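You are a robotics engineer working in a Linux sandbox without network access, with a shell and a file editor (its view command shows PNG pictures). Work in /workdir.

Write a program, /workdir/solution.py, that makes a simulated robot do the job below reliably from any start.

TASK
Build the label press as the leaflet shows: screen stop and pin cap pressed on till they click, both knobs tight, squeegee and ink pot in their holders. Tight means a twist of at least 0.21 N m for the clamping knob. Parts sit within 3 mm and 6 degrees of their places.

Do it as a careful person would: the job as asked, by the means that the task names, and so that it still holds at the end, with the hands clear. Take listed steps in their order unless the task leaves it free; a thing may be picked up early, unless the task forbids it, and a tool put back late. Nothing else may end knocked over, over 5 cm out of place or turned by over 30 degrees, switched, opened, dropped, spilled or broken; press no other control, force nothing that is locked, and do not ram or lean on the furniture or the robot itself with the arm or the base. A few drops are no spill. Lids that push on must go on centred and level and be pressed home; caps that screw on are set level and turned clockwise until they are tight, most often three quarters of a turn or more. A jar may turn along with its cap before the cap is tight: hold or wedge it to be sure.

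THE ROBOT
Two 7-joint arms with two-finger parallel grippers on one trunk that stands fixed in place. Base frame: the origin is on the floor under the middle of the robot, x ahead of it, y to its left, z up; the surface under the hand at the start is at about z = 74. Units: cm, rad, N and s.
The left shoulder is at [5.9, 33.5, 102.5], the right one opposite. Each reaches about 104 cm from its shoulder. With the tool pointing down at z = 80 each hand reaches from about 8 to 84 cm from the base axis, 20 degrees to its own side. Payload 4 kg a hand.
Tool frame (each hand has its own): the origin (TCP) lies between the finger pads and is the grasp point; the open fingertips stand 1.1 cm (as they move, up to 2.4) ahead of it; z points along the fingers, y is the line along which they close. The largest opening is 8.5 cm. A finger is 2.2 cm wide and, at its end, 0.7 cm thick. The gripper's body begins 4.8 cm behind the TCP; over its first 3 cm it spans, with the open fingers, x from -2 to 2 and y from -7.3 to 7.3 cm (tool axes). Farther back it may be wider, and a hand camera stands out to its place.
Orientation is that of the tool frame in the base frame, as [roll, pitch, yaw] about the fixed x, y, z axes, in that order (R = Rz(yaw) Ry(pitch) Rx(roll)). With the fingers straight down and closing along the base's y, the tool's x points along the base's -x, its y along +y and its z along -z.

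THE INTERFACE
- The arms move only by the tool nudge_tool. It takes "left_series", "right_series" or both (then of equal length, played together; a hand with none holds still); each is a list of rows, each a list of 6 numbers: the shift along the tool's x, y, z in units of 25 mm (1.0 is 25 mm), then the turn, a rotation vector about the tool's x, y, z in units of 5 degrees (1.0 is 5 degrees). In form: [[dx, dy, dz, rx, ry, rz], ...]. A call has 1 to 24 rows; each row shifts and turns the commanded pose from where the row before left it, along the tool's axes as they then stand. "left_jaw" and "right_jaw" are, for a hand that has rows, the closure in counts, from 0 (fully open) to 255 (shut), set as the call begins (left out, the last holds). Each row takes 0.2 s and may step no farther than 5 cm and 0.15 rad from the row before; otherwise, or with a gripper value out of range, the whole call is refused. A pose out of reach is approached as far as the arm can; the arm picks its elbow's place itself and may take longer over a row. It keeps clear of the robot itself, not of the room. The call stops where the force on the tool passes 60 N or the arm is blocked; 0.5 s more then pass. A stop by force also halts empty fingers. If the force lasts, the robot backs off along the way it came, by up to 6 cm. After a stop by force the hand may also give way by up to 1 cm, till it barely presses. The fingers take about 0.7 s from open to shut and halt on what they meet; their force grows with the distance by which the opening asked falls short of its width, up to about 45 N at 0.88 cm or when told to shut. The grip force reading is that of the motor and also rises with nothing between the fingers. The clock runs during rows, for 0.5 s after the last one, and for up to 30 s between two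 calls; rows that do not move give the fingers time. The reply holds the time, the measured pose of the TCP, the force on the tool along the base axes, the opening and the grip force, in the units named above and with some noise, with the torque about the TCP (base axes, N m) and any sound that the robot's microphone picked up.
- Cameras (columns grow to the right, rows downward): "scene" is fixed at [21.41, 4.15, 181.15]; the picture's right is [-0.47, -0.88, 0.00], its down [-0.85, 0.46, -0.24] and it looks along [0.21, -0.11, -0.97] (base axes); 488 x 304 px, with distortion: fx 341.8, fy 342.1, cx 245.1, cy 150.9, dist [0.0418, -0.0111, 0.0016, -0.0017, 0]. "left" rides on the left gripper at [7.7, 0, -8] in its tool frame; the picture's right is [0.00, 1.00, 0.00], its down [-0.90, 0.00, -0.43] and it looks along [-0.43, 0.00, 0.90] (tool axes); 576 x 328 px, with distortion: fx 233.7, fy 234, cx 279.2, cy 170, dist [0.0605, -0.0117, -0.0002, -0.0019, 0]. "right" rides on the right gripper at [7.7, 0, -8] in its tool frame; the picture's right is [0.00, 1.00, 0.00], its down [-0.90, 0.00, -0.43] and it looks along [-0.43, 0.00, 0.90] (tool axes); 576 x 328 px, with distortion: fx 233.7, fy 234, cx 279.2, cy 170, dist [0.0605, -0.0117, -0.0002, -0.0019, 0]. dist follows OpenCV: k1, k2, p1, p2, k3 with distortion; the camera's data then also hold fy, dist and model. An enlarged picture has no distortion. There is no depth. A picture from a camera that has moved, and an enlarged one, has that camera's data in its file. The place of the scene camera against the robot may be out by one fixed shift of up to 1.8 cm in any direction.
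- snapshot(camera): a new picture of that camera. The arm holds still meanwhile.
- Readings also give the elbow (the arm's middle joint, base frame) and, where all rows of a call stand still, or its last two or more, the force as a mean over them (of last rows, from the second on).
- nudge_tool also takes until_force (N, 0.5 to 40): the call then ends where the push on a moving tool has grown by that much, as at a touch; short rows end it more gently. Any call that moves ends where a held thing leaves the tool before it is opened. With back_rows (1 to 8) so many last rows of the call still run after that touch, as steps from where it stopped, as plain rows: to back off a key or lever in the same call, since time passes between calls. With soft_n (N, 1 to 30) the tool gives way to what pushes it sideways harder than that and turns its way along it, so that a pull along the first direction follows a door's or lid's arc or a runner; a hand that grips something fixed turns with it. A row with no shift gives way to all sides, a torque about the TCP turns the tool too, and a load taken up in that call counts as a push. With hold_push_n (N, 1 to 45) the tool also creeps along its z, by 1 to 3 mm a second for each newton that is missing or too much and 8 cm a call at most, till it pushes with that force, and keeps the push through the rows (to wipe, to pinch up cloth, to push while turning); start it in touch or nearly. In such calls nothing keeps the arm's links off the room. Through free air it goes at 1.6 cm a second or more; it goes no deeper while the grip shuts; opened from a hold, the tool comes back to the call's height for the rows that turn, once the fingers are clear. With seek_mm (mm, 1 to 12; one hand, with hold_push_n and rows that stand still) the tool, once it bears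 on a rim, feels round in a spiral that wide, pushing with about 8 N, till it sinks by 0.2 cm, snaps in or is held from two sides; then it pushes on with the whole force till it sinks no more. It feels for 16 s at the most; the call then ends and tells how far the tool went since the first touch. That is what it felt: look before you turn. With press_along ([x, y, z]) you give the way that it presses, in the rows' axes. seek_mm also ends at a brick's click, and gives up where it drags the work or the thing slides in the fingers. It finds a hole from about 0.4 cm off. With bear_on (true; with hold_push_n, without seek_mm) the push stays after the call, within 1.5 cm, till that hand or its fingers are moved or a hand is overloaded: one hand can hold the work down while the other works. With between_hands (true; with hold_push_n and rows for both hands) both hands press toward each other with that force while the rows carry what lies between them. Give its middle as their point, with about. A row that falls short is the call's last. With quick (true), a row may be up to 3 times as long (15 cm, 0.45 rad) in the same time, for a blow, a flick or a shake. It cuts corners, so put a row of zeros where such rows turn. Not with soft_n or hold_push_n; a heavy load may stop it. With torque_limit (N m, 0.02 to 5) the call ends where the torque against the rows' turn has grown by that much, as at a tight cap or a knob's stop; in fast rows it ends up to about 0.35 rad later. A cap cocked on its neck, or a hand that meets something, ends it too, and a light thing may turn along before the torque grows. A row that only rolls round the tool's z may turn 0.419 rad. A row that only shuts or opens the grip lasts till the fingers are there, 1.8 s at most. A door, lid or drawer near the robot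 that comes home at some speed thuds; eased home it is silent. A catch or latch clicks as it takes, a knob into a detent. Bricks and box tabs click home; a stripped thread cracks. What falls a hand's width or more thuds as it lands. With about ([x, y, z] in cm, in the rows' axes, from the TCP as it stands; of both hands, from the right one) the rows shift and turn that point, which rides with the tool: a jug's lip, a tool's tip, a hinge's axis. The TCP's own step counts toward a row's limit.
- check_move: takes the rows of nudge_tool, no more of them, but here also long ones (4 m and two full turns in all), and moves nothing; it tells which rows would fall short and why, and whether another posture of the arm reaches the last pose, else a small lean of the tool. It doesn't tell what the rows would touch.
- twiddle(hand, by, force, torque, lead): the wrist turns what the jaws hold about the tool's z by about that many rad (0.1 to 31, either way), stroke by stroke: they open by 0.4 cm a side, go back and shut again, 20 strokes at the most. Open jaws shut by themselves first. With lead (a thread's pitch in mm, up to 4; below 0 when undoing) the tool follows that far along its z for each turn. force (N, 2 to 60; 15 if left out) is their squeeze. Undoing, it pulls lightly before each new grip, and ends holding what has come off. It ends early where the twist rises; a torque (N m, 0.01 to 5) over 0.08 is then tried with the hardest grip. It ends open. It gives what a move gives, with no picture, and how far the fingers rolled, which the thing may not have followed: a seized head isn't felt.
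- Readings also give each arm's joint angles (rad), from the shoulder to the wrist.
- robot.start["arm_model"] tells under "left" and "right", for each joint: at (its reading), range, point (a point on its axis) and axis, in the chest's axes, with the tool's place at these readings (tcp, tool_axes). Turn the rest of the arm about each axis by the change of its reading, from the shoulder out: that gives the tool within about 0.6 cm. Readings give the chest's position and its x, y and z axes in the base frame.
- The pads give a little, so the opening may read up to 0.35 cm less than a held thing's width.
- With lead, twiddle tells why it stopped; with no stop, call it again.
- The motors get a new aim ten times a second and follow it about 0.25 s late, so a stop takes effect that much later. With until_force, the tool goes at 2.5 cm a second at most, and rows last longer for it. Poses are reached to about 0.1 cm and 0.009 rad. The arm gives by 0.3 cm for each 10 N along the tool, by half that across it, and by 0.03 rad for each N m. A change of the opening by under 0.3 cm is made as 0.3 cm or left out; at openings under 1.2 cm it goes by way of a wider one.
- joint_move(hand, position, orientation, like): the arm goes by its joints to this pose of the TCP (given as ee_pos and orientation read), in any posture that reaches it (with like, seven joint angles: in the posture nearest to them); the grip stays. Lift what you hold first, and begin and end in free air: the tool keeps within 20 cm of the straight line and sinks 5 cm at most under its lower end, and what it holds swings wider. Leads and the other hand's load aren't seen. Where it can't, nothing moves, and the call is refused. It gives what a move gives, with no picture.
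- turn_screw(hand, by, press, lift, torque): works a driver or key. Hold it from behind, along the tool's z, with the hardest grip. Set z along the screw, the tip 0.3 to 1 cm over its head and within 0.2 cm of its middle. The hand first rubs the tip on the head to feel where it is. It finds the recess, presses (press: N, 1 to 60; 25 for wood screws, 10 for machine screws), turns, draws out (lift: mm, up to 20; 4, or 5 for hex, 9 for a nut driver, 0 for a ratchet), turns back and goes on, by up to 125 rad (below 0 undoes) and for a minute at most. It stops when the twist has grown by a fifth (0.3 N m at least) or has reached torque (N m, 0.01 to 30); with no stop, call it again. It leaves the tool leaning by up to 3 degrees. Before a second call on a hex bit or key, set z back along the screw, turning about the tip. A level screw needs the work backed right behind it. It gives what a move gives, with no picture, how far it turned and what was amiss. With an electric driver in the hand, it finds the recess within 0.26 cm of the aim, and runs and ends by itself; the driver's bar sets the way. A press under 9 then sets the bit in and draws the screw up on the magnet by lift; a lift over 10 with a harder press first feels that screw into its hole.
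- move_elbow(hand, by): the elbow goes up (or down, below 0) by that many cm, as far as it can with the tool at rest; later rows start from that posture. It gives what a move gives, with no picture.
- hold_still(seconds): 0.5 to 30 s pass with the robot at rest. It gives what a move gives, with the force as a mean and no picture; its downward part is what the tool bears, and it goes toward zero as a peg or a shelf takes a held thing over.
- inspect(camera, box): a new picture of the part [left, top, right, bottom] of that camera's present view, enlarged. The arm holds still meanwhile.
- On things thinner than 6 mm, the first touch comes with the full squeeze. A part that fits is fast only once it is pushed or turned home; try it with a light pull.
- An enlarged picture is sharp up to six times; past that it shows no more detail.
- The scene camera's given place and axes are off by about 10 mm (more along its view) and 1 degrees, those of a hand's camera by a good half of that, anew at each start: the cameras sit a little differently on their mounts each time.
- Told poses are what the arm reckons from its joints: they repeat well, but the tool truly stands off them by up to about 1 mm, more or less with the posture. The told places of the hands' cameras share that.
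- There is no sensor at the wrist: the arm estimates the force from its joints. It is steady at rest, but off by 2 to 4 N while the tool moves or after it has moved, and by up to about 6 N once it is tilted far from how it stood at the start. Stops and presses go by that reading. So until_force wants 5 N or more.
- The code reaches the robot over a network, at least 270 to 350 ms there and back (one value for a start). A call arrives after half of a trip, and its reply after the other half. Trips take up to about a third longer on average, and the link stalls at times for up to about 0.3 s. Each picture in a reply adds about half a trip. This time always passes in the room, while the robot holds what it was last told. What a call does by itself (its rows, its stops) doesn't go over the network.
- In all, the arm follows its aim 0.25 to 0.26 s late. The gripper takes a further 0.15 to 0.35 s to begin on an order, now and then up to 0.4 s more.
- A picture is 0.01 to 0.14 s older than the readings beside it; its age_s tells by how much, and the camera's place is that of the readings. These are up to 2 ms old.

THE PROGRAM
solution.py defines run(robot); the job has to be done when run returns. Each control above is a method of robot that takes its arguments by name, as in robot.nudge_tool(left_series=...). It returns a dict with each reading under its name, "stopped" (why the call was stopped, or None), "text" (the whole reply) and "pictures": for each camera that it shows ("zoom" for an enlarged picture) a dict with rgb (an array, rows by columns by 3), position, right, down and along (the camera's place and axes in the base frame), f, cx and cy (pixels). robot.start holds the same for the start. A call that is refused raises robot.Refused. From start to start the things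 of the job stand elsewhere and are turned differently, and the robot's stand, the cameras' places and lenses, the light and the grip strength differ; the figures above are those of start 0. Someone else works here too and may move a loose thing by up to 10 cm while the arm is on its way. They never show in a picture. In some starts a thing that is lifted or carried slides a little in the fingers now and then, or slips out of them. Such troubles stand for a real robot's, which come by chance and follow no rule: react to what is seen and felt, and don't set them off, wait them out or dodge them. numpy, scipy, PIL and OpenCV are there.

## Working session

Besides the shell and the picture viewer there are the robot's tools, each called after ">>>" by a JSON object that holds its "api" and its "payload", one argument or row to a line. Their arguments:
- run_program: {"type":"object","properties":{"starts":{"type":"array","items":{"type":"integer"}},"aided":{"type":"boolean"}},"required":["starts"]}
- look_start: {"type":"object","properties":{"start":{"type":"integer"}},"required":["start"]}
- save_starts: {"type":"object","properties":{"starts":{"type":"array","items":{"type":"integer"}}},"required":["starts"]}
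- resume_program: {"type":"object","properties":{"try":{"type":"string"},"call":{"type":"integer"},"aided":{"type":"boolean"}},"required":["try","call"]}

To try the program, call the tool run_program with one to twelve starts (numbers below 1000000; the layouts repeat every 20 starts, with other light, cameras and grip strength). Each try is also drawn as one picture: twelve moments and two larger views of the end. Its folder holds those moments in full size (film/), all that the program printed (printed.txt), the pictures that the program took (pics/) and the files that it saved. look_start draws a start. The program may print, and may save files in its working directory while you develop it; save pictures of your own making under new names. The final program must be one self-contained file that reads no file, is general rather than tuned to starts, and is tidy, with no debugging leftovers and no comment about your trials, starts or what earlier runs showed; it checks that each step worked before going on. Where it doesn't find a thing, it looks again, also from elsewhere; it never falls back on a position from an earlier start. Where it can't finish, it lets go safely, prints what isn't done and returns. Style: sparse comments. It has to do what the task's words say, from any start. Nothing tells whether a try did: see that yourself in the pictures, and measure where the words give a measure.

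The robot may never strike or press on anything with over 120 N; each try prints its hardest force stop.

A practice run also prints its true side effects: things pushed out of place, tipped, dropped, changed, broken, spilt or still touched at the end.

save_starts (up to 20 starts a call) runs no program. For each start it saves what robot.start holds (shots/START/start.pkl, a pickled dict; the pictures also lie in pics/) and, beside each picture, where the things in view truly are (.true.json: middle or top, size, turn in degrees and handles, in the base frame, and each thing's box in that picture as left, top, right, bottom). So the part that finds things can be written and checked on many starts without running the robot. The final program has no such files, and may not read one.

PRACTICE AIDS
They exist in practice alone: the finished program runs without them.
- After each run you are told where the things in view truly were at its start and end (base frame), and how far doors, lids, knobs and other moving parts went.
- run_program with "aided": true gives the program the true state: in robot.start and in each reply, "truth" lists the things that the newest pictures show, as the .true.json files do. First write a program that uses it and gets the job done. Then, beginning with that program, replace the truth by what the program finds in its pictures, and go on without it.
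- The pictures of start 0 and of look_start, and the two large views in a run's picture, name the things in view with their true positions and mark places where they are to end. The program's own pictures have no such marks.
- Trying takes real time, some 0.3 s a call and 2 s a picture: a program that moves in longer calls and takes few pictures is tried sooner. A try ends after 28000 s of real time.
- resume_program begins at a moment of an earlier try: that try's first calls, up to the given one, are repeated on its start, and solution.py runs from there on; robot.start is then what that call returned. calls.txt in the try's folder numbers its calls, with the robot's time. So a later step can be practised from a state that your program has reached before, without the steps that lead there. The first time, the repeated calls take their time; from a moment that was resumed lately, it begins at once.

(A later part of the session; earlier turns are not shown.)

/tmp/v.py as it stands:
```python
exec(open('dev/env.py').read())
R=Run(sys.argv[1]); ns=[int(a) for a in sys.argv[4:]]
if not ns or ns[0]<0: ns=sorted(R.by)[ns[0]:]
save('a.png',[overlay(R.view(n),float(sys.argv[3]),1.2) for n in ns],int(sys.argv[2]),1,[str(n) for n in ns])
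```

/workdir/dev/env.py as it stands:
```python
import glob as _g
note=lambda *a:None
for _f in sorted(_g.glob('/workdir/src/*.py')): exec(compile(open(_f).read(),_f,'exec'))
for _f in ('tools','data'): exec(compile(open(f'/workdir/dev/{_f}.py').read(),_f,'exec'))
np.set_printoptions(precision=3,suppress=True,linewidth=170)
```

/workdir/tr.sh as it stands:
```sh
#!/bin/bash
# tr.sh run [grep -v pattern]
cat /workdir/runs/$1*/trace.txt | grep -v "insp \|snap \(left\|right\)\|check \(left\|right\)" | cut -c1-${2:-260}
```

>>> {"api": "run_program", "payload": {
  "starts": [100,101,102,103,104,105,106,107,108,109,110,111]
}}

```text
start 100: the program ran to its end; ended at 892 s after 565 calls; force stops 0; side effects: none; picture: runs/020_start100/film.png
truly, at the start (base frame, cm): press base middle [50.5, -18.0, 77.3], turned -96.0 degrees; platen post middle [39.2, -1.0, 76.0], turned -30.0 degrees; label platen middle [45.2, 11.7, 75.0], turned -50.0 degrees; hinge block middle [69.6, -2.4, 77.7], turned 156.0 degrees; hinge block middle [59.1, -2.0, 77.7], turned 116.0 degrees; press head middle [65.4, -43.9, 75.7], turned 162.0 degrees; hinge pin middle [66.4, 13.4, 76.4], turned 0.0 degrees; printing screen middle [47.0, -48.9, 74.7], turned 84.0 degrees; clamp bar middle [44.3, 34.5, 74.5], turned 97.0 degrees; squeegee middle [48.7, 22.9, 74.9], turned -97.0 degrees; white ink pot middle [61.5, 31.0, 76.0], turned -6.0 degrees; pin cap middle [68.9, -23.2, 75.0], turned 97.0 degrees; screen stop middle [56.8, 9.4, 74.9], turned -2.0 degrees; clamping knob middle [40.8, -36.2, 75.1], turned -54.0 degrees; clamping knob middle [76.4, -32.9, 75.1], turned 169.0 degrees
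truly, at the end (base frame, cm): press base middle [50.5, -18.0, 77.3], turned -96.0 degrees; platen post middle [47.3, -17.7, 76.7], turned -96.0 degrees; label platen middle [47.3, -17.7, 78.7], turned 84.0 degrees; hinge block middle [60.3, -24.6, 78.4], turned 84.0 degrees; hinge block middle [61.5, -13.8, 78.4], turned -96.0 degrees; press head middle [58.9, -19.2, 80.9], turned -96.0 degrees; hinge pin middle [60.9, -18.2, 80.5], turned -7.0 degrees; printing screen middle [47.0, -48.9, 74.7], turned 84.0 degrees; clamp bar middle [44.3, 34.5, 74.5], turned 97.0 degrees; squeegee middle [48.7, 22.9, 74.9], turned -97.0 degrees; white ink pot middle [61.5, 31.0, 76.0], turned -6.0 degrees; pin cap middle [68.9, -23.2, 75.0], turned 97.0 degrees; screen stop middle [39.8, -16.9, 77.4], turned -79.0 degrees; clamping knob middle [40.8, -36.2, 75.1], turned -54.0 degrees; clamping knob middle [76.4, -32.9, 75.1], turned 169.0 degrees
the hinge pin is not in its place
Stopping: the hinge pin is not to be found
Not done: hinge pin, pin cap, screen, clamp bar, knob, knob, ink pot, squeegee
# real 892 s, waiting 839 s; robot 892 s

start 101: the program ran to its end; ended at 1474 s after 734 calls; force stops 0; side effects: none; picture: runs/020_start101/film.png
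truly, at the start (base frame, cm): press base middle [37.4, -19.7, 77.3], turned -90.0 degrees; platen post middle [37.9, 20.5, 76.0], turned -9.0 degrees; label platen middle [25.5, 2.2, 75.0], turned 143.0 degrees; hinge block middle [41.8, 13.7, 77.7], turned 127.0 degrees; hinge block middle [60.4, -18.7, 77.7], turned -155.0 degrees; press head middle [51.3, -41.2, 75.7], turned -82.0 degrees; hinge pin middle [51.4, 13.4, 76.4], turned 0.0 degrees; printing screen middle [34.3, -47.3, 74.7], turned -91.0 degrees; clamp bar middle [28.4, 20.2, 74.5], turned 17.0 degrees; squeegee middle [48.0, 27.2, 74.9], turned -77.0 degrees; white ink pot middle [31.7, 37.6, 76.0], turned -36.0 degrees; pin cap middle [33.7, -38.2, 75.0], turned 99.0 degrees; screen stop middle [64.7, 20.6, 74.9], turned -86.0 degrees; clamping knob middle [20.1, -12.7, 75.1], turned -20.0 degrees; clamping knob middle [20.9, -35.3, 75.1], turned 16.0 degrees; leaflet middle [74.4, -9.4, 87.3], turned -86.0 degrees
truly, at the end (base frame, cm): press base middle [37.4, -19.7, 77.3], turned -90.0 degrees; hinge block middle [47.9, -14.3, 78.4], turned 90.0 degrees; hinge block middle [47.8, -25.0, 78.4], turned 90.0 degrees; press head middle [45.9, -19.7, 80.9], turned -90.0 degrees; hinge pin middle [47.8, -19.3, 80.4], turned 180.0 degrees; printing screen middle [35.8, -19.7, 80.7], turned -90.0 degrees; clamp bar middle [44.4, -19.6, 80.9], turned -90.0 degrees; squeegee middle [32.4, -10.4, 77.9], turned 90.0 degrees; white ink pot middle [32.3, -28.6, 76.7], turned -8.0 degrees; pin cap middle [47.8, -27.0, 80.4], turned 180.0 degrees; clamping knob middle [44.4, -22.7, 82.6], turned -102.0 degrees; clamping knob middle [44.4, -16.7, 82.6], turned 40.0 degrees
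the screen stop does not click
the screen stop is no longer where it lay
The press is built.
# real 1627 s, waiting 1570 s; robot 1474 s

start 102: the program ran to its end; ended at 1597 s after 812 calls; force stops 0; side effects: none; picture: runs/020_start102/film.png
truly, at the start (base frame, cm): press base middle [48.6, -23.0, 77.3], turned 90.0 degrees; platen post middle [27.4, 11.5, 76.0], turned 112.0 degrees; label platen middle [44.8, 7.8, 75.0], turned 174.0 degrees; hinge block middle [32.7, 3.8, 77.7], turned 60.0 degrees; hinge block middle [29.2, -16.3, 77.7], turned 9.0 degrees; press head middle [67.8, -44.2, 75.7], turned 156.0 degrees; hinge pin middle [56.4, 8.4, 76.4], turned 0.0 degrees; printing screen middle [34.4, -46.4, 74.7], turned -2.0 degrees; clamp bar middle [47.4, -3.3, 74.5], turned 126.0 degrees; squeegee middle [35.9, 26.1, 74.9], turned -121.0 degrees; white ink pot middle [35.5, 9.9, 76.0], turned -174.0 degrees; pin cap middle [49.6, -39.4, 75.0], turned 76.0 degrees; screen stop middle [57.8, 33.0, 74.9], turned -18.0 degrees; clamping knob middle [44.8, -63.8, 75.1], turned 28.0 degrees; clamping knob middle [47.6, -48.8, 75.1], turned -25.0 degrees; leaflet middle [76.0, -15.3, 87.3], turned -94.0 degrees
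truly, at the end (base frame, cm): press base middle [48.7, -23.0, 77.3], turned 90.0 degrees; hinge block middle [38.2, -17.7, 78.4], turned 90.0 degrees; hinge block middle [38.1, -28.4, 78.4], turned -90.0 degrees; press head middle [40.1, -23.0, 80.9], turned 90.0 degrees; hinge pin middle [38.2, -23.4, 80.4], turned 0.0 degrees; printing screen middle [50.1, -23.1, 80.7], turned 90.0 degrees; clamp bar middle [41.5, -23.1, 80.9], turned -90.0 degrees; squeegee middle [35.9, 26.1, 74.9], turned -121.0 degrees; white ink pot middle [35.5, 9.9, 76.0], turned -174.0 degrees; pin cap middle [38.2, -15.7, 80.5], turned 180.0 degrees; clamping knob middle [41.6, -26.0, 82.6], turned -7.0 degrees; clamping knob middle [41.6, -20.0, 82.6], turned -19.0 degrees
Stopping: the ink pot is not to be found
Not done: ink pot, squeegee
# real 1794 s, waiting 1726 s; robot 1597 s

start 103: the program ran to its end; ended at 1453 s after 675 calls; force stops 0; side effects: none; picture: runs/020_start103/film.png
truly, at the start (base frame, cm): press base middle [55.4, -17.7, 77.3], turned 97.0 degrees; platen post middle [36.4, -8.2, 76.0], turned -157.0 degrees; label platen middle [47.5, 14.6, 75.0], turned 136.0 degrees; hinge block middle [64.4, 0.8, 77.7], turned 179.0 degrees; hinge block middle [52.2, -41.0, 77.7], turned 37.0 degrees; press head middle [63.8, -59.3, 75.7], turned -93.0 degrees; hinge pin middle [66.4, 13.3, 76.4], turned 0.0 degrees; printing screen middle [47.9, -57.8, 74.7], turned -13.0 degrees; clamp bar middle [43.1, 35.4, 74.5], turned -152.0 degrees; squeegee middle [58.0, 31.6, 74.9], turned -101.0 degrees; white ink pot middle [58.6, 20.3, 76.0], turned 66.0 degrees; pin cap middle [63.2, -35.4, 75.0], turned 111.0 degrees; screen stop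 middle [73.5, -4.2, 74.9], turned -84.0 degrees; clamping knob middle [40.8, -34.3, 75.1], turned 141.0 degrees; clamping knob middle [73.1, -36.7, 75.1], turned 177.0 degrees; leaflet middle [88.8, -13.0, 87.3], turned -98.0 degrees
truly, at the end (base frame, cm): press base middle [55.4, -17.7, 77.3], turned 97.0 degrees; label platen middle [58.7, -17.2, 78.7], turned 97.0 degrees; hinge block middle [45.6, -24.3, 78.4], turned -83.0 degrees; hinge block middle [44.3, -13.6, 78.4], turned -83.0 degrees; press head middle [47.0, -18.6, 80.9], turned 96.0 degrees; hinge pin middle [45.1, -19.3, 80.4], turned -174.0 degrees; printing screen middle [57.0, -17.5, 80.7], turned 97.0 degrees; clamp bar middle [48.4, -18.5, 80.9], turned 97.0 degrees; squeegee middle [61.5, -26.3, 77.9], turned -83.0 degrees; white ink pot middle [59.3, -8.1, 76.7], turned 92.0 degrees; pin cap middle [44.2, -11.6, 80.5], turned -173.0 degrees; screen stop middle [66.0, -16.4, 77.4], turned 80.0 degrees; clamping knob middle [48.7, -21.5, 82.6], turned 10.0 degrees; clamping knob middle [48.1, -15.5, 82.6], turned -62.0 degrees
The press is built.
# real 1637 s, waiting 1577 s; robot 1452 s

start 104: the program ran to its end; ended at 1367 s after 655 calls; force stops 0; side effects: none; picture: runs/020_start104/film.png
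truly, at the start (base frame, cm): press base middle [44.1, -18.8, 77.3], turned -92.0 degrees; platen post middle [32.8, 16.5, 76.0], turned -30.0 degrees; label platen middle [34.9, 2.0, 75.0], turned -94.0 degrees; hinge block middle [69.3, 2.6, 77.7], turned -30.0 degrees; hinge block middle [63.2, -23.2, 77.7], turned 74.0 degrees; press head middle [65.3, -47.3, 75.7], turned 41.0 degrees; hinge pin middle [61.4, 8.4, 76.4], turned 0.0 degrees; printing screen middle [43.9, -60.1, 74.7], turned -14.0 degrees; clamp bar middle [46.8, 15.6, 74.5], turned -135.0 degrees; squeegee middle [36.6, 24.3, 74.9], turned -74.0 degrees; white ink pot middle [60.3, 22.2, 76.0], turned -3.0 degrees; pin cap middle [63.9, -37.3, 75.0], turned 125.0 degrees; screen stop middle [49.3, 1.3, 74.9], turned -160.0 degrees; clamping knob middle [34.6, -37.0, 75.1], turned 30.0 degrees; clamping knob middle [53.4, -44.3, 75.1], turned 73.0 degrees; leaflet middle [84.2, -21.2, 87.3], turned -96.0 degrees
truly, at the end (base frame, cm): press base middle [44.1, -18.9, 77.3], turned -92.0 degrees; hinge block middle [54.3, -24.6, 78.4], turned -92.0 degrees; hinge block middle [54.7, -13.9, 78.4], turned -92.0 degrees; press head middle [52.6, -19.2, 80.9], turned -92.0 degrees; hinge pin middle [54.5, -18.8, 80.4], turned 178.0 degrees; printing screen middle [42.4, -18.8, 80.7], turned -92.0 degrees; clamp bar middle [51.0, -19.2, 80.9], turned -92.0 degrees; squeegee middle [39.4, -9.4, 77.9], turned 88.0 degrees; white ink pot middle [38.8, -27.5, 76.7], turned -176.0 degrees; pin cap middle [54.2, -26.6, 80.4], turned 178.0 degrees; clamping knob middle [51.0, -22.1, 82.6], turned 40.0 degrees; clamping knob middle [51.2, -16.1, 82.6], turned -37.0 degrees
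The press is built.
# real 1604 s, waiting 1551 s; robot 1367 s

start 105: the program ran to its end; ended at 1431 s after 667 calls; force stops 0; side effects: none; picture: runs/020_start105/film.png
truly, at the start (base frame, cm): press base middle [34.3, -28.9, 77.3], turned -94.0 degrees; platen post middle [24.4, 13.1, 76.0], turned -6.0 degrees; label platen middle [23.7, 3.6, 75.0], turned 139.0 degrees; hinge block middle [55.8, -31.8, 77.7], turned 119.0 degrees; hinge block middle [30.6, -46.7, 77.7], turned -44.0 degrees; press head middle [55.3, -55.3, 75.7], turned 105.0 degrees; hinge pin middle [51.4, -1.6, 76.4], turned 0.0 degrees; printing screen middle [32.8, -73.5, 74.7], turned -149.0 degrees; clamp bar middle [24.9, -10.8, 74.5], turned -3.0 degrees; squeegee middle [38.9, 8.4, 74.9], turned -120.0 degrees; white ink pot middle [45.4, 22.4, 76.0], turned -56.0 degrees; pin cap middle [46.4, -44.2, 75.0], turned 90.0 degrees; screen stop middle [32.1, -1.0, 74.9], turned 109.0 degrees; clamping knob middle [37.3, -46.3, 75.1], turned -89.0 degrees; clamping knob middle [56.9, -72.2, 75.1], turned -166.0 degrees; leaflet middle [73.6, -35.7, 87.3], turned -82.0 degrees
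truly, at the end (base frame, cm): press base middle [34.3, -28.9, 77.3], turned -94.0 degrees; label platen middle [31.2, -28.7, 78.7], turned 86.0 degrees; hinge block middle [44.5, -34.9, 78.4], turned 87.0 degrees; hinge block middle [45.2, -24.2, 78.4], turned 86.0 degrees; press head middle [42.9, -29.5, 80.9], turned -93.0 degrees; hinge pin middle [44.9, -29.2, 80.4], turned -4.0 degrees; printing screen middle [32.9, -28.8, 80.7], turned -94.0 degrees; clamp bar middle [41.4, -29.5, 80.9], turned 86.0 degrees; squeegee middle [29.9, -19.2, 77.9], turned 86.0 degrees; white ink pot middle [28.8, -37.5, 76.7], turned -58.0 degrees; pin cap middle [44.4, -36.9, 80.5], turned 177.0 degrees; screen stop middle [23.7, -28.2, 77.4], turned 152.0 degrees; clamping knob middle [41.3, -32.5, 82.6], turned -110.0 degrees; clamping knob middle [41.6, -26.5, 82.6], turned -38.0 degrees
the fingers missed the screen stop
The press is built.
# real 1649 s, waiting 1596 s; robot 1430 s

start 106: the program ran to its end; ended at 1457 s after 680 calls; force stops 0; side effects: none; picture: runs/020_start106/film.png
truly, at the start (base frame, cm): press base middle [37.5, -26.0, 77.3], turned -90.0 degrees; platen post middle [20.5, -20.2, 76.0], turned -93.0 degrees; label platen middle [26.5, -7.2, 75.0], turned -150.0 degrees; hinge block middle [49.7, -11.0, 77.7], turned 47.0 degrees; hinge block middle [57.4, -21.2, 77.7], turned 87.0 degrees; press head middle [53.6, -52.8, 75.7], turned -50.0 degrees; hinge pin middle [51.4, 3.4, 76.4], turned 0.0 degrees; printing screen middle [35.0, -54.8, 74.7], turned -89.0 degrees; clamp bar middle [61.9, -3.0, 74.5], turned -122.0 degrees; squeegee middle [25.2, 15.3, 74.9], turned -120.0 degrees; white ink pot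 middle [37.2, 1.3, 76.0], turned -155.0 degrees; pin cap middle [48.7, -43.9, 75.0], turned 67.0 degrees; screen stop middle [41.6, -8.4, 74.9], turned 120.0 degrees; clamping knob middle [29.4, -43.8, 75.1], turned -73.0 degrees; clamping knob middle [40.1, -66.5, 75.1], turned 141.0 degrees; leaflet middle [73.9, -32.7, 87.3], turned -95.0 degrees
truly, at the end (base frame, cm): press base middle [37.5, -26.0, 77.3], turned -90.0 degrees; hinge block middle [48.0, -31.5, 78.4], turned 90.0 degrees; hinge block middle [48.0, -20.7, 78.4], turned 90.0 degrees; press head middle [46.0, -26.2, 80.9], turned -90.0 degrees; hinge pin middle [48.0, -25.7, 80.4], turned -180.0 degrees; printing screen middle [35.9, -26.1, 80.7], turned -90.0 degrees; clamp bar middle [44.5, -26.1, 80.9], turned 90.0 degrees; squeegee middle [32.6, -16.7, 77.9], turned 90.0 degrees; white ink pot middle [32.5, -34.9, 76.7], turned -42.0 degrees; pin cap middle [48.0, -33.5, 80.5], turned -180.0 degrees; screen stop middle [26.8, -26.0, 77.4], turned -42.0 degrees; clamping knob middle [44.6, -29.2, 82.6], turned 41.0 degrees; clamping knob middle [44.5, -23.2, 82.6], turned 107.0 degrees
the hinge block is no longer where it lay
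The press is built.
# real 1644 s, waiting 1582 s; robot 1457 s

start 107: the program ran to its end; ended at 1418 s after 671 calls; force stops 0; side effects: none; picture: runs/020_start107/film.png
truly, at the start (base frame, cm): press base middle [42.3, -18.0, 77.3], turned -97.0 degrees; platen post middle [33.6, -0.9, 76.0], turned -16.0 degrees; label platen middle [32.0, 8.7, 75.0], turned 150.0 degrees; hinge block middle [45.1, 20.3, 77.7], turned 134.0 degrees; hinge block middle [68.2, -47.4, 77.7], turned -60.0 degrees; press head middle [58.8, -40.2, 75.7], turned 17.0 degrees; hinge pin middle [56.4, 13.4, 76.4], turned 0.0 degrees; printing screen middle [41.7, -58.4, 74.7], turned 122.0 degrees; clamp bar middle [29.2, 31.3, 74.5], turned 50.0 degrees; squeegee middle [41.4, 33.5, 74.9], turned -83.0 degrees; white ink pot middle [33.2, 20.3, 76.0], turned 10.0 degrees; pin cap middle [49.3, -38.5, 75.0], turned 121.0 degrees; screen stop middle [47.2, 5.5, 74.9], turned 93.0 degrees; clamping knob middle [33.0, -44.6, 75.1], turned 172.0 degrees; clamping knob middle [38.3, -36.2, 75.1], turned -17.0 degrees; leaflet middle [79.1, -14.2, 87.3], turned -93.0 degrees
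truly, at the end (base frame, cm): press base middle [42.3, -18.0, 77.3], turned -97.0 degrees; hinge block middle [52.1, -24.7, 78.4], turned 83.0 degrees; hinge block middle [53.3, -14.0, 78.4], turned -97.0 degrees; press head middle [50.7, -19.2, 80.9], turned -97.0 degrees; hinge pin middle [52.7, -19.0, 80.5], turned -7.0 degrees; printing screen middle [40.7, -17.8, 80.7], turned -97.0 degrees; clamp bar middle [49.3, -18.9, 80.9], turned -97.0 degrees; squeegee middle [38.4, -8.2, 77.9], turned 83.0 degrees; white ink pot middle [36.3, -26.4, 76.7], turned -91.0 degrees; pin cap middle [51.8, -26.7, 80.5], turned -7.0 degrees; clamping knob middle [48.9, -22.0, 82.6], turned -109.0 degrees; clamping knob middle [49.7, -16.0, 82.6], turned 106.0 degrees
the platen post is no longer where it lay
the fingers missed the platen post
the hinge block slipped out of the fingers
The press is built.
# real 1612 s, waiting 1554 s; robot 1418 s

start 108: the program ran to its end; ended at 1359 s after 654 calls; force stops 0; side effects: none; picture: runs/020_start108/film.png
truly, at the start (base frame, cm): press base middle [36.2, -22.5, 77.3], turned -87.0 degrees; platen post middle [42.4, -2.6, 76.0], turned 97.0 degrees; label platen middle [31.0, 5.2, 75.0], turned 129.0 degrees; hinge block middle [67.9, -1.4, 77.7], turned 133.0 degrees; hinge block middle [23.9, -41.4, 77.7], turned -175.0 degrees; press head middle [52.9, -47.4, 75.7], turned 69.0 degrees; hinge pin middle [51.4, 8.4, 76.4], turned 0.0 degrees; printing screen middle [33.2, -66.6, 74.7], turned -41.0 degrees; clamp bar middle [22.4, 31.2, 74.5], turned 92.0 degrees; squeegee middle [39.2, 20.8, 74.9], turned -111.0 degrees; white ink pot middle [29.5, 16.7, 76.0], turned 76.0 degrees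; pin cap middle [43.5, -43.1, 75.0], turned 115.0 degrees; screen stop middle [55.5, -10.4, 74.9], turned 69.0 degrees; clamping knob middle [54.0, -20.1, 75.1], turned 153.0 degrees; clamping knob middle [52.2, -38.6, 75.1], turned -27.0 degrees; leaflet middle [70.1, -31.8, 87.3], turned -89.0 degrees
truly, at the end (base frame, cm): press base middle [36.2, -22.5, 77.3], turned -87.0 degrees; hinge block middle [46.4, -16.6, 78.4], turned 93.0 degrees; hinge block middle [47.0, -27.3, 78.4], turned 93.0 degrees; press head middle [44.7, -22.0, 80.9], turned -88.0 degrees; hinge pin middle [46.6, -21.5, 80.4], turned 3.0 degrees; printing screen middle [34.7, -22.6, 80.7], turned -86.0 degrees; clamp bar middle [43.3, -22.0, 80.9], turned 94.0 degrees; squeegee middle [30.7, -13.5, 77.9], turned 93.0 degrees; white ink pot middle [31.6, -31.6, 76.7], turned 7.0 degrees; pin cap middle [47.0, -29.2, 80.4], turned -176.0 degrees; clamping knob middle [43.4, -25.0, 82.6], turned 40.0 degrees; clamping knob middle [43.1, -19.0, 82.6], turned -171.0 degrees
The press is built.
# real 1562 s, waiting 1508 s; robot 1359 s

start 109: the program ran to its end; ended at 1495 s after 775 calls; force stops 0; side effects: lp block0 is still touched; picture: runs/020_start109/film.png
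truly, at the start (base frame, cm): press base middle [37.5, -21.0, 77.3], turned -90.0 degrees; platen post middle [19.9, -30.7, 76.0], turned -5.0 degrees; label platen middle [27.1, 22.9, 75.0], turned 95.0 degrees; hinge block middle [28.5, 1.0, 77.7], turned -8.0 degrees; hinge block middle [57.0, -24.2, 77.7], turned -27.0 degrees; press head middle [60.2, -47.3, 75.7], turned 11.0 degrees; hinge pin middle [51.4, 8.4, 76.4], turned 0.0 degrees; printing screen middle [40.7, -56.6, 74.7], turned -24.0 degrees; clamp bar middle [25.4, 12.5, 74.5], turned -22.0 degrees; squeegee middle [40.3, 24.2, 74.9], turned -103.0 degrees; white ink pot middle [55.0, 21.6, 76.0], turned 118.0 degrees; pin cap middle [47.9, -38.6, 75.0], turned 106.0 degrees; screen stop middle [36.3, 15.1, 74.9], turned -55.0 degrees; clamping knob middle [55.0, -38.9, 75.1], turned 29.0 degrees; clamping knob middle [31.7, -38.2, 75.1], turned 83.0 degrees; leaflet middle [72.3, -18.9, 87.3], turned -88.0 degrees
truly, at the end (base frame, cm): press base middle [37.5, -21.0, 77.3], turned -90.0 degrees; label platen middle [34.3, -21.0, 78.7], turned -90.0 degrees; hinge block middle [15.2, -3.4, 74.8], turned 117.0 degrees; hinge block middle [48.0, -15.7, 78.4], turned -90.0 degrees; press head middle [60.2, -47.3, 75.7], turned 11.0 degrees; hinge pin middle [51.4, 8.4, 76.4], turned 0.0 degrees; printing screen middle [40.7, -56.6, 74.7], turned -24.0 degrees; clamp bar middle [25.4, 12.5, 74.5], turned -22.0 degrees; squeegee middle [40.3, 24.2, 74.9], turned -103.0 degrees; white ink pot middle [55.0, 21.6, 76.0], turned 118.0 degrees; pin cap middle [47.9, -38.6, 75.0], turned 106.0 degrees; screen stop middle [26.8, -20.9, 77.4], turned 62.0 degrees; clamping knob middle [55.0, -38.9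, 75.1], turned 29.0 degrees; clamping knob middle [31.7, -38.2, 75.1], turned 83.0 degrees
the fingers missed the screen stop
the platen post is no longer where it lay
the platen post is no longer where it lay
the platen post does not go in
the platen post does not go in
the platen post is no longer where it lay
the platen post slipped out of the fingers
the platen post lies otherwise than was thought
the fingers missed the platen post
the hinge block slipped out of the fingers
Stopping: the hinge block is not to be found
Not done: hinge block, press head, hinge pin, pin cap, screen, clamp bar, knob, knob, ink pot, squeegee
# real 1401 s, waiting 1328 s; robot 1495 s

start 110: the program ran to its end; ended at 1449 s after 711 calls; force stops 0; side effects: none; picture: runs/020_start110/film.png
truly, at the start (base frame, cm): press base middle [39.0, -28.1, 77.3], turned -89.0 degrees; platen post middle [49.8, 9.4, 76.0], turned -101.0 degrees; label platen middle [41.1, -4.0, 75.0], turned -117.0 degrees; hinge block middle [59.1, -35.7, 77.7], turned -27.0 degrees; hinge block middle [57.2, -44.9, 77.7], turned 82.0 degrees; press head middle [55.6, -63.2, 75.7], turned 74.0 degrees; hinge pin middle [51.4, -1.6, 76.4], turned 0.0 degrees; printing screen middle [31.9, -67.1, 74.7], turned 16.0 degrees; clamp bar middle [21.5, -16.8, 74.5], turned 98.0 degrees; squeegee middle [39.3, 8.2, 74.9], turned -61.0 degrees; white ink pot middle [21.9, -7.0, 76.0], turned 134.0 degrees; pin cap middle [45.3, -47.7, 75.0], turned 76.0 degrees; screen stop middle [26.3, 7.4, 74.9], turned 144.0 degrees; clamping knob middle [35.5, -48.4, 75.1], turned 62.0 degrees; clamping knob middle [24.8, -49.4, 75.1], turned 57.0 degrees; leaflet middle [74.6, -24.6, 87.3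], turned -93.0 degrees
truly, at the end (base frame, cm): press base middle [39.0, -28.1, 77.3], turned -89.0 degrees; platen post middle [35.9, -28.1, 76.7], turned -89.0 degrees; label platen middle [35.9, -28.1, 78.7], turned 91.0 degrees; hinge block middle [49.5, -22.7, 78.4], turned 90.0 degrees; hinge block middle [49.6, -33.4, 78.4], turned 91.0 degrees; press head middle [47.5, -28.2, 80.9], turned -89.0 degrees; hinge pin middle [49.5, -27.7, 80.4], turned -179.0 degrees; printing screen middle [37.4, -28.2, 80.7], turned -90.0 degrees; clamp bar middle [46.0, -28.1, 80.9], turned 90.0 degrees; squeegee middle [34.0, -18.9, 77.9], turned 90.0 degrees; white ink pot middle [34.1, -37.0, 76.7], turned -56.0 degrees; pin cap middle [49.6, -35.4, 80.5], turned -179.0 degrees; screen stop middle [28.3, -28.2, 77.4], turned -45.0 degrees; clamping knob middle [46.1, -31.2, 82.6], turned -100.0 degrees; clamping knob middle [46.0, -25.2, 82.6], turned 44.0 degrees
the left arm can't get there
The press is built.
# real 1629 s, waiting 1568 s; robot 1449 s

start 111: the program ran to its end; ended at 1480 s after 725 calls; force stops 0; side effects: none; picture: runs/020_start111/film.png
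truly, at the start (base frame, cm): press base middle [45.5, -18.6, 77.3], turned -86.0 degrees; platen post middle [35.3, 2.5, 76.0], turned -176.0 degrees; label platen middle [37.1, 25.1, 75.0], turned -91.0 degrees; hinge block middle [48.8, -2.3, 77.7], turned 111.0 degrees; hinge block middle [64.3, -31.4, 77.7], turned -155.0 degrees; press head middle [65.2, -51.8, 75.7], turned 125.0 degrees; hinge pin middle [61.4, 13.4, 76.4], turned 0.0 degrees; printing screen middle [46.3, -46.6, 74.7], turned -90.0 degrees; clamp bar middle [76.1, 7.2, 74.5], turned -34.0 degrees; squeegee middle [58.8, 30.9, 74.9], turned -108.0 degrees; white ink pot middle [37.2, 10.1, 76.0], turned -127.0 degrees; pin cap middle [64.4, -25.4, 75.0], turned 92.0 degrees; screen stop middle [65.7, -9.3, 74.9], turned 153.0 degrees; clamping knob middle [43.4, -35.0, 75.1], turned 90.0 degrees; clamping knob middle [32.5, -50.2, 75.1], turned -111.0 degrees; leaflet middle [81.6, -23.2, 87.3], turned -88.0 degrees
truly, at the end (base frame, cm): press base middle [45.5, -18.6, 77.3], turned -86.0 degrees; platen post middle [42.4, -18.8, 76.7], turned 4.0 degrees; label platen middle [42.3, -18.8, 78.7], turned 94.0 degrees; hinge block middle [55.6, -12.5, 78.4], turned -86.0 degrees; hinge block middle [56.4, -23.3, 78.4], turned -86.0 degrees; press head middle [54.0, -18.2, 80.9], turned -86.0 degrees; hinge pin middle [56.0, -17.5, 80.5], turned -171.0 degrees; printing screen middle [43.9, -18.8, 80.7], turned -86.0 degrees; clamp bar middle [52.5, -18.3, 80.9], turned 94.0 degrees; squeegee middle [39.8, -9.7, 77.9], turned 94.0 degrees; white ink pot middle [41.2, -28.0, 76.7], turned -3.0 degrees; pin cap middle [54.7, -28.6, 75.7], turned 94.0 degrees; screen stop middle [34.9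, -19.4, 77.4], turned 90.0 degrees; clamping knob middle [52.8, -21.3, 82.6], turned 31.0 degrees; clamping knob middle [52.4, -15.3, 82.6], turned 115.0 degrees
the pin cap lies otherwise than was thought
The press is built.
# real 1654 s, waiting 1587 s; robot 1480 s
```

```bash
cd /workdir; ls runs/020_start111 runs/020_start111/film | tr '\n' ' '; echo; cat > seg.sh <<'E'
#!/bin/bash
# seg.sh run 'from-regex' 'to-regex' [width]
./tr.sh $1 ${4:-200} | awk -v a="$2" -v b="$3" '$0~a&&!d{f=1} f&&$0~b&&$0!~a{f=0;d=1} f' | grep -v "joint\|move_"
E
chmod +x seg.sh; ./seg.sh 020_start111 'plan pin cap' 'plan screen'
```

```text
runs/020_start111: calls.txt film film.png log.pkl marks.pkl pics printed.txt solution.py state_0.pkl state_182.pkl state_229.pkl state_260.pkl state_290.pkl state_318.pkl state_344.pkl state_372.pkl state_416.pkl state_483.pkl state_510.pkl state_561.pkl state_612.pkl state_666.pkl state_693.pkl trace.txt  runs/020_start111/film: 00_0s.png 01_54s.png 02_113s.png 03_157s.png 04_225s.png 05_335s.png 06_416s.png 07_576s.png 08_801s.png 09_1031s.png 10_1278s.png 11_1480s.png 
plan pin cap [ 0 32] [ 0 96] [ inf 0.35]
 # 418 681.6 nudge l16 [34.27, 59.9, 105.99] F[-1.0, 1.0, 0.0] w8.48 
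 # 421 690.9 nudge r5 [64.25, -25.0, 83.99] F[-0.6, 2.5, -1.0] w8.51 {'right_jaw': 0} 
relook pin cap [-0.08 0.1 0. -0. 0. -0. ] 0.51 0.7
mouth 0.04 0.99 -0.33
PRINT the pin cap lies otherwise than was thought
plan pin cap [ 0 28] [ 0 96] [ inf 0.41]
 # 425 698.4 nudge r24 [64.36, -26.18, 83.77] F[-0.2, 2.9, 0.4] w8.51 {'right_jaw': 0} 
relook pin cap [ 0.12 -0.2 0. -0. -0. -0. ] 0.7 0.68
 # 429 702.7 nudge r3 [64.46, -26.35, 79.95] F[0.7, 1.5, -0.7] w4.73 {'right_jaw': 114} 
 # 430 704.9 nudge r1 [64.38, -26.31, 76.76] F[-0.6, 1.9, 2.3] w4.73 {'until_force': 9} 
 # 431 707.0 nudge r1 [64.4, -26.32, 76.72] F[-0.5, 1.7, 1.5] w2.27 {'right_jaw': 255} 
 # 432 708.3 nudge r2 [64.45, -26.36, 78.79] F[-0.9, 1.0, -1.1] w2.27 
 # 433 709.8 nudge r3 [64.47, -26.43, 83.87] F[0.4, 1.9, 0.1] w2.27 
regard pin cap (([-0.04, 0.04, -0.04, -0. , -0.01, 0. ]), 0.66, 0.83) (([-0.02, 0.04, -0.06, -0. , -0.01, 0. ]), 0.68, 0.84)
 # 436 712.6 nudge r4 [56.81, -29.23, 82.28] F[-0.1, 0.6, -1.1] w2.27 
 # 441 723.9 nudge l5 [54.92, -5.93, 82.35] F[-0.5, 1.2, 2.9] w0.0 {'left_jaw': 255} 
 # 443 726.7 nudge l8 [55.03, -7.86, 82.33] F[-1.4, 1.0, 0.5] w0.0 {'until_force': 7} 
register [-0.012 -0.082 0.08 -0. -0.003 -0. ] 0.59 272
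regard pin cap (([ 0.02, 0. , -0.01, -0. , -0. , -0. ]), 0.61, 0.78) (([ 0.03, 0. , -0.03, -0. , -0. , -0. ]), 0.6, 0.77)
line up [-0.053 1.183 0.146 -0.001 -0. -0.006]
 # 446 729.4 nudge r2 [56.7, -28.03, 82.4] F[0.1, -0.2, -0.5] w2.27 
register [-0.005 -0.013 0.013 0. -0.002 0.001] 0.62 252
regard pin cap (([ 0.01, -0. , -0.01, -0. , -0. , -0. ]), 0.57, 0.75) (([-0.05, -0. , 0.08, -0. , -0. , -0. ]), 0.54, 0.72)
line up [-0.018 0.028 0.061 0.005 0. 0.003]
 # 449 731.8 nudge r1 [56.73, -28.04, 82.39] F[0.0, 0.0, -0.9] w2.27 
 # 450 734.9 nudge r9 [56.6, -26.75, 82.5] F[0.6, 1.1, 0.6] w2.27 {'until_force': 9} stopped in row 9 (right hand): TOUCH
short 0.75
 # 451 738.7 nudge r3 [56.44, -26.04, 82.51] F[0.9, 0.3, -0.8] w2.27 {'hold_push_n': 12, 'press_along': [0.96, -0.0, 0.26], 'seek_mm': 3} the right tool went since the first touch: [-0.15, 0.5, 0.02] 
short 0.09
 # 452 741.2 nudge l8 [55.29, -6.76, 82.44] F[-3.9, 7.8, 3.0] w0.0 r8 [56.44, -26.04, 82.54] F[0.9, -5.4, -0.8] w2.27 
squeeze 6.8
 # 453 743.7 nudge l8 [55.32, -6.79, 82.44] F[-4.5, 12.0, 4.7] w0.0 r8 [56.43, -26.02, 82.58] F[1.2, -9.4, -1.4] w2.27 
squeeze 10.9
 # 454 746.2 nudge l8 [55.35, -6.83, 82.42] F[-8.3, 19.0, 6.7] w0.0 r8 [56.43, -26.03, 82.6] F[0.9, -15.1, -1.1] w2.27 
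squeeze 17.4
 # 455 748.6 nudge l8 [55.37, -6.88, 82.43] F[-10.7, 24.3, 8.6] w0.0 r8 [56.44, -26.04, 82.61] F[0.6, -20.8, -0.9] w2.27 
squeeze 22.9
 # 456 751.1 nudge l8 [55.53, -7.8, 82.29] F[-4.4, 16.9, 3.2] w0.0 r8 [56.51, -25.38, 82.65] F[1.3, -16.3, 0.7] w2.27 heard: snap
squeeze 16.8
short -0.55
 # 457 752.6 nudge l3 [55.22, -6.93, 82.33] F[0.3, -0.2, 0.1] w0.0 r3 [56.43, -25.58, 82.46] F[1.2, 6.8, -3.7] w2.27 
 # 458 754.1 nudge l3 [55.07, -4.35, 82.3] F[-0.4, -0.3, 0.9] w0.0 
 # 460 759.3 nudge l16 [34.19, 59.91, 106.01] F[-0.5, -0.1, 1.1] w0.0 
 # 461 760.6 nudge r2 [56.52, -26.43, 82.51] F[0.7, 1.1, -2.2] w2.27 {'until_force': 10} heard: pop
short 0.42
 # 462 762.0 nudge r1 [56.56, -26.43, 82.55] F[0.7, 0.8, -0.9] w3.19 {'right_jaw': 161} 
 # 463 763.6 nudge r3 [56.6, -26.46, 84.61] F[1.2, 0.1, -1.6] w3.19 
 # 464 765.1 nudge r3 [56.57, -26.49, 89.69] F[-0.4, -0.3, -1.7] w3.19 
 # 465 767.1 nudge r1 [56.57, -26.48, 89.64] F[-0.6, 0.0, -1.5] w8.51 {'right_jaw': 0} 
register [-0.019 0.05 0.014 -0.002 -0. 0.001] 0.59 380
examine pin cap [ 0.028 -0.055 -0.023 -0. 0.002 0.009] 0.18 234 0.42 5.2
 # 470 771.6 nudge r7 [54.21, -27.67, 90.56] F[0.8, 1.6, -1.6] w8.51 {'right_jaw': 0} 
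register [-0.01 -0.061 0.032 -0.002 0.001 -0. ] 0.61 481
examine pin cap [-0.058 0.014 0.013 -0. 0. 0.01 ] 0.14 264 0.31 5.1
 # 475 776.9 nudge r12 [54.05, -22.67, 90.61] F[-0.8, -0.7, -0.9] w8.51 {'right_jaw': 0} 
register [-0.045 -0.036 0.021 -0. -0.001 -0.001] 0.57 278
examine pin cap [ 0.031 0.005 -0.01 -0. -0.002 -0.003] 0.26 264 0.3 5.1
 # 481 782.6 nudge r6 [53.08, -25.17, 90.56] F[0.0, 1.6, -0.5] w8.51 {'right_jaw': 0} 
register [-0.023 -0.048 -0.013 0.001 -0.003 -0.001] 0.57 385
examine pin cap [ 0.054 -0.003 0.003 -0. -0. 0.019] 0.21 264 0.29 5.1
CHECKPOINT 483
```

```bash
cd /workdir; python3 /tmp/v.py 020_start111 2 1 467 472 477 482 2>&1| tail -1; for r in runs/020_*; do echo "$r: $(grep -h 'examine' $r/trace.txt | awk '{n=NF; printf "%s %s/%s/%s; ", substr($2,1,3) substr($3,1,3), $(n-3),$(n-2),$(n-1)}' | tr -d '[')"; done; grep -h "heard" runs/020_*/trace.txt | sed 's/.*heard/heard/' | sort | uniq -c
```

```text
runs/020_start100: scrsto 0.6/298/0.07; plapos 0.7/222/0.64; pla 0.72/352/0.98; hinblo 0.62/236/0.95; hinblo 0.64/246/0.9; prehea 0.58/680/0.87; hinpin 0.26/240/0.62; hinpin 0.39/222/0.65; hinpin 0.39/225/0.61; hinpin 0.25/223/0.64; 
runs/020_start101: scrsto 0.49/300/0.21; plapos 0.72/224/0.62; pla 0.76/356/0.96; hinblo 0.44/238/0.89; hinblo 0.49/316/0.93; prehea 0.51/744/0.91; hinpin 0.47/240/0.78; pincap 0.37/324/0.82; scr 0.56/787/0.65; clabar 0.36/400/0.89; kno-0 0.4/204/0.7; kno-0 0.38/200/0.74; kno-0 0.42/204/0.81; kno-0 0.34/226/0.8; inkpot 0.55/158/0.82; squ-0 0.27/97/0.01; squ-0 0.22/109/0.81; squ-0 0.22/107/0.87; squ-0 0.24/107/0.88; 
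runs/020_start102: scrsto 0.61/302/0.21; plapos 0.51/220/0.58; pla 0.65/354/0.98; hinblo 0.62/312/0.92; hinblo 0.7/234/0.92; prehea 0.41/757/0.93; hinpin 0.33/248/0.65; hinpin 0.23/210/0.51; hinpin 0.24/231/0.53; hinpin 0.17/231/0.53; pincap 0.6/170/0.74; scr 0.38/691/0.73; clabar 0.57/400/0.96; kno 0.45/200/0.82; kno 0.41/224/0.81; kno 0.43/212/0.81; kno-0 0.42/210/0.83; 
runs/020_start103: scrsto 0.56/264/0.57; plapos 0.66/222/0.26; pla 0.72/354/0.87; hinblo 0.45/312/0.86; hinblo 0.55/312/0.87; prehea 0.38/660/0.89; hinpin 0.35/200/0.78; pincap 0.3/324/0.61; pincap 0.31/264/0.71; scr-0 0.47/732/0.37; clabar 0.56/376/0.89; kno-0 0.45/216/0.84; kno 0.51/216/0.78; kno 0.36/200/0.75; kno 0.49/200/0.81; inkpot 0.61/174/0.43; squ-0 0.75/106/-0.06; 
runs/020_start104: scrsto 0.69/298/0.42; plapos 0.71/222/0.63; pla 0.78/354/0.98; hinblo 0.52/312/0.89; hinblo 0.52/246/0.96; prehea 0.5/684/0.92; hinpin 0.42/240/0.81; pincap 0.22/324/0.69; pincap 0.31/264/0.7; scr-0 0.52/833/0.76; clabar 0.31/381/0.87; kno-0 0.44/204/0.85; kno-0 0.48/212/0.76; kno-0 0.48/204/0.87; kno-0 0.54/224/0.83; inkpot 0.6/140/0.92; squ 0.29/94/0.19; squ 0.31/107/0.82; 
runs/020_start105: scrsto 0.63/300/0.02; plapos 0.69/220/0.42; pla 0.68/354/0.83; hinblo 0.53/312/0.91; hinblo 0.59/314/0.96; prehea 0.58/690/0.92; hinpin 0.54/240/0.79; pincap 0.66/172/0.61; scr-0 0.66/838/0.74; clabar 0.57/371/0.87; kno-0 0.44/222/0.84; kno-0 0.53/216/0.8; kno-0 0.43/204/0.79; kno 0.49/212/0.81; inkpot 0.63/184/0.68; squ-0 0.59/106/0.01; 
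runs/020_start106: scrsto 0.39/300/-0.04; plapos 0.67/222/0.58; pla0. 0.74/354/0.98; hinblo 0.52/312/0.92; hinblo 0.48/312/0.84; prehea 0.48/726/0.87; hinpin 0.47/226/0.77; pincap 0.26/286/0.62; pincap 0.36/264/0.69; scr-0 0.53/806/0.78; clabar 0.38/376/0.87; kno0. 0.44/224/0.71; kno-0 0.54/208/0.87; kno-0 0.46/200/0.87; kno 0.54/178/0.81; inkpot 0.57/160/0.87; squ-0 0.36/97/0.65; 
runs/020_start107: scrsto 0.62/302/0.38; plapos 0.67/220/0.66; pla-0 0.75/354/0.98; hinblo 0.49/312/0.87; hinblo 0.56/316/0.93; prehea 0.54/694/0.85; hinpin 0.55/220/0.76; pincap 0.63/180/0.69; scr 0.55/754/0.63; clabar 0.65/376/0.95; kno-0 0.36/216/0.72; kno-0 0.42/224/0.71; kno-0 0.49/208/0.85; kno-0 0.52/216/0.81; inkpot 0.61/177/0.87; squ-0 0.33/95/0.06; 
runs/020_start108: scrsto 0.5/300/0.06; plapos 0.71/220/0.58; pla-0 0.81/356/0.98; hinblo 0.59/312/0.63; hinblo 0.52/308/0.91; prehea 0.42/665/0.94; hinpin 0.57/222/0.79; pincap 0.47/324/0.79; scr-0 0.52/828/0.75; clabar 0.44/365/0.86; kno-0 0.49/204/0.83; kno-0 0.56/216/0.79; kno-0 0.49/204/0.84; kno-0 0.5/216/0.8; inkpot 0.57/158/0.86; squ 0.28/96/0.72; squ 0.32/109/0.91; 
runs/020_start109: scrsto 0.64/308/0.01; plapos 0.71/220/0.24; pla 0.76/352/-0.26; hinblo 0.58/312/0.89; 
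runs/020_start110: scrsto 0.58/302/-0.07; plapos 0.54/220/0.59; pla 0.8/354/0.98; hinblo 0.55/312/0.9; hinblo 0.54/314/0.94; prehea 0.57/726/0.9; hinpin 0.42/240/0.79; pincap 0.68/170/0.67; scr 0.68/864/0.73; clabar 0.55/401/0.88; kno-0 0.51/204/0.82; kno-0 0.5/216/0.77; kno-0 0.44/216/0.83; kno 0.54/200/0.81; inkpot 0.55/162/0.83; squ-0 0.51/106/-0.05; 
runs/020_start111: scrsto 0.38/298/0.03; plapos 0.7/220/0.64; pla-0 0.71/356/0.04; hinblo 0.47/312/0.9; hinblo 0.47/312/0.76; prehea 0.52/694/0.84; hinpin 0.55/240/0.77; pincap 0.18/234/0.42; pincap 0.14/264/0.31; pincap 0.26/264/0.3; pincap 0.21/264/0.29; scr-0 0.4/827/0.68; clabar 0.43/375/0.88; kno-0 0.4/204/0.72; kno-0 0.44/216/0.74; kno 0.51/200/0.89; kno 0.52/216/0.85; inkpot 0.58/179/0.77; squ-0 0.48/106/-0.05; 
      1 heard: pop
     22 heard: snap
      1 heard: thud | stopped in row 11 (right hand): the held thing left the tool; the commanded pose is now the measured one
```

View /workdir/view/a.png

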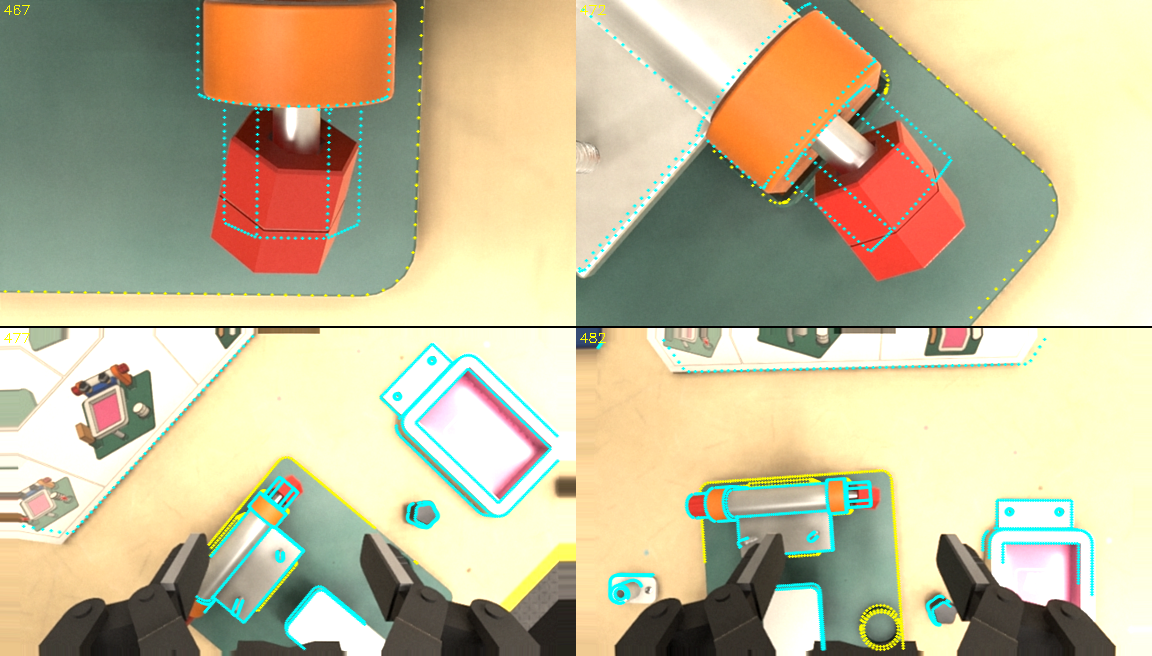

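```bash
cd /workdir; for s in 101 102 103 104 105 106 107 108 110; do echo "$s: $(./seg.sh 020_start$s 'plan pin cap' 'plan screen' 300 | grep 'short\|squeeze\|examine\|seek\|heard' | sed 's/.*first touch:/seek/; s/.*heard: //' | tr '\n' ';' | cut -c1-330)"; done; echo; for s in 100 101 102 103 104 105 106 107 108 109 110 111; do echo "$s: $(./seg.sh 020_start$s 'plan screen stop' 'plan platen post' 300 | grep '^short\|hold_push\|heard\|PRINT' | sed "s/.*F\[[^,]*,[^,]*, *\([^]]*\)\].*'hold_push_n': \([0-9.]*\).*}/P\2=\1/; s/.*heard: //; s/the .* tool went since the first touch//" | tr '\n' ';' | cut -c1-330)"; done
```

```text
101: short 0.6;seek [-0.06, 0.99, -0.02] | stopped in row 3 (right hand): it sank and bears again, or is held from two sides; the commanded;short -0.5;squeeze 7.6;snap;squeeze 12.3;short -0.5;short -0.08;examine pin cap [ 0.003 0.052 -0.003 0. -0. 0.005] 0.37 324 0.82 6.0;
102: short 0.14;snap;squeeze 8.0;short 0.07;short -0.1;examine pin cap [-0.172 0.046 -0.093 0. -0.001 0.008] 0.6 170 0.74 3.8;
103: short -0.04;squeeze 9.1;snap;squeeze 14.4;short -0.12;short -0.05;examine pin cap [ 0.059 0.029 -0.056 0. -0.004 0.006] 0.3 324 0.61 6.1;examine pin cap [ 0.047 0.066 0.014 0. 0.005 -0.012] 0.31 264 0.71 5.1;
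104: short 0.43;seek [-0.21, 0.91, 0.05] | stopped in row 3 (right hand): it sank and bears again, or is held from two sides; the commanded ;short -0.6;squeeze 5.8;snap;squeeze 11.0;short -0.58;short -0.12;examine pin cap [-0.023 0.002 0.026 0. -0.003 0.02 ] 0.22 324 0.69 6.0;examine pin cap [ 0.059 -0.079 0.014 0. 0.004 0.007] 0.31 
105: short 1.16;seek [-0.13, 1.2, -0.11] | stopped in row 3 (right hand): it sank and bears again, or is held from two sides; the commanded p;short -0.13;squeeze 7.4;snap;squeeze 13.5;short -0.13;short -0.09;examine pin cap [-0.153 -0.054 -0.087 0. 0.001 0.002] 0.66 172 0.61 4.0;
106: short 0.64;seek [-0.25, 1.09, -0.15] | stopped in row 3 (right hand): it sank and bears again, or is held from two sides; the commanded;short -0.57;squeeze 7.4;snap;squeeze 13.4;short -0.54;short -0.12;examine pin cap [-0.085 0.052 0.041 0. -0.01 0.006] 0.26 286 0.62 5.9;examine pin cap [-0.016 0.043 -0.001 -0. 0. 0.019] 0.36 26
107: short 0.71;seek [0.11, 0.89, 0.0] | stopped in row 3 (right hand): it sank and bears again, or is held from two sides; the commanded po;short -0.28;squeeze 6.9;snap;squeeze 11.8;short -0.28;short -0.03;examine pin cap [-0.101 0.065 -0.037 -0. 0. 0.004] 0.63 180 0.69 4.2;
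108: short -0.14;squeeze 6.8;snap;squeeze 12.7;short -0.2;short -0.06;examine pin cap [-0.045 -0.003 0.035 0. -0.004 0.006] 0.47 324 0.79 6.1;
110: short 0.07;squeeze 10.9;snap;squeeze 16.0;short 0.02;short -0.09;examine pin cap [-0.158 0.05 -0.116 -0. -0. -0.001] 0.68 170 0.67 3.8;

100: short 0.12;snap;P1.5=1.4 ;short -0.07;
101: short 1.43;P12=1.8 : [0.47, 0.22, -0.62] | stopped in row 3 (left hand): it sank and bears again, or is held from two sides; the commanded p;short -0.32;P22=20.2 ;P32=30.0 ;P42=42.0 ;P1.5=3.2 ;short -1.98;PRINT the screen stop does not click;PRINT the screen stop is no longer where it lay;short 0.14;snap;P1.5=1.5 ;short 0.01;
102: short 0.19;snap;P1.5=0.9 ;short -0.1;
103: short -0.15;snap;P1.5=1.7 ;short -0.39;
104: short -0.0;snap;P1.5=1.5 ;short -0.58;
105: PRINT the fingers missed the screen stop;short 0.08;snap;P1.5=1.4 ;short -0.04;
106: short 0.18;snap;P1.5=0.7 ;short 0.03;
107: short -0.09;snap;P1.5=-2.5 ;short -0.24;
108: short 0.14;snap;P1.5=-2.2 ;short 0.01;
109: PRINT the fingers missed the screen stop;short 0.17;snap;P1.5=0.9 ;short -0.08;
110: PRINT the left arm can't get there;short 0.19;snap;P1.5=-0.7 ;short -0.09;
111: short 0.18;snap;P1.5=1.4 ;short 0.03;
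```

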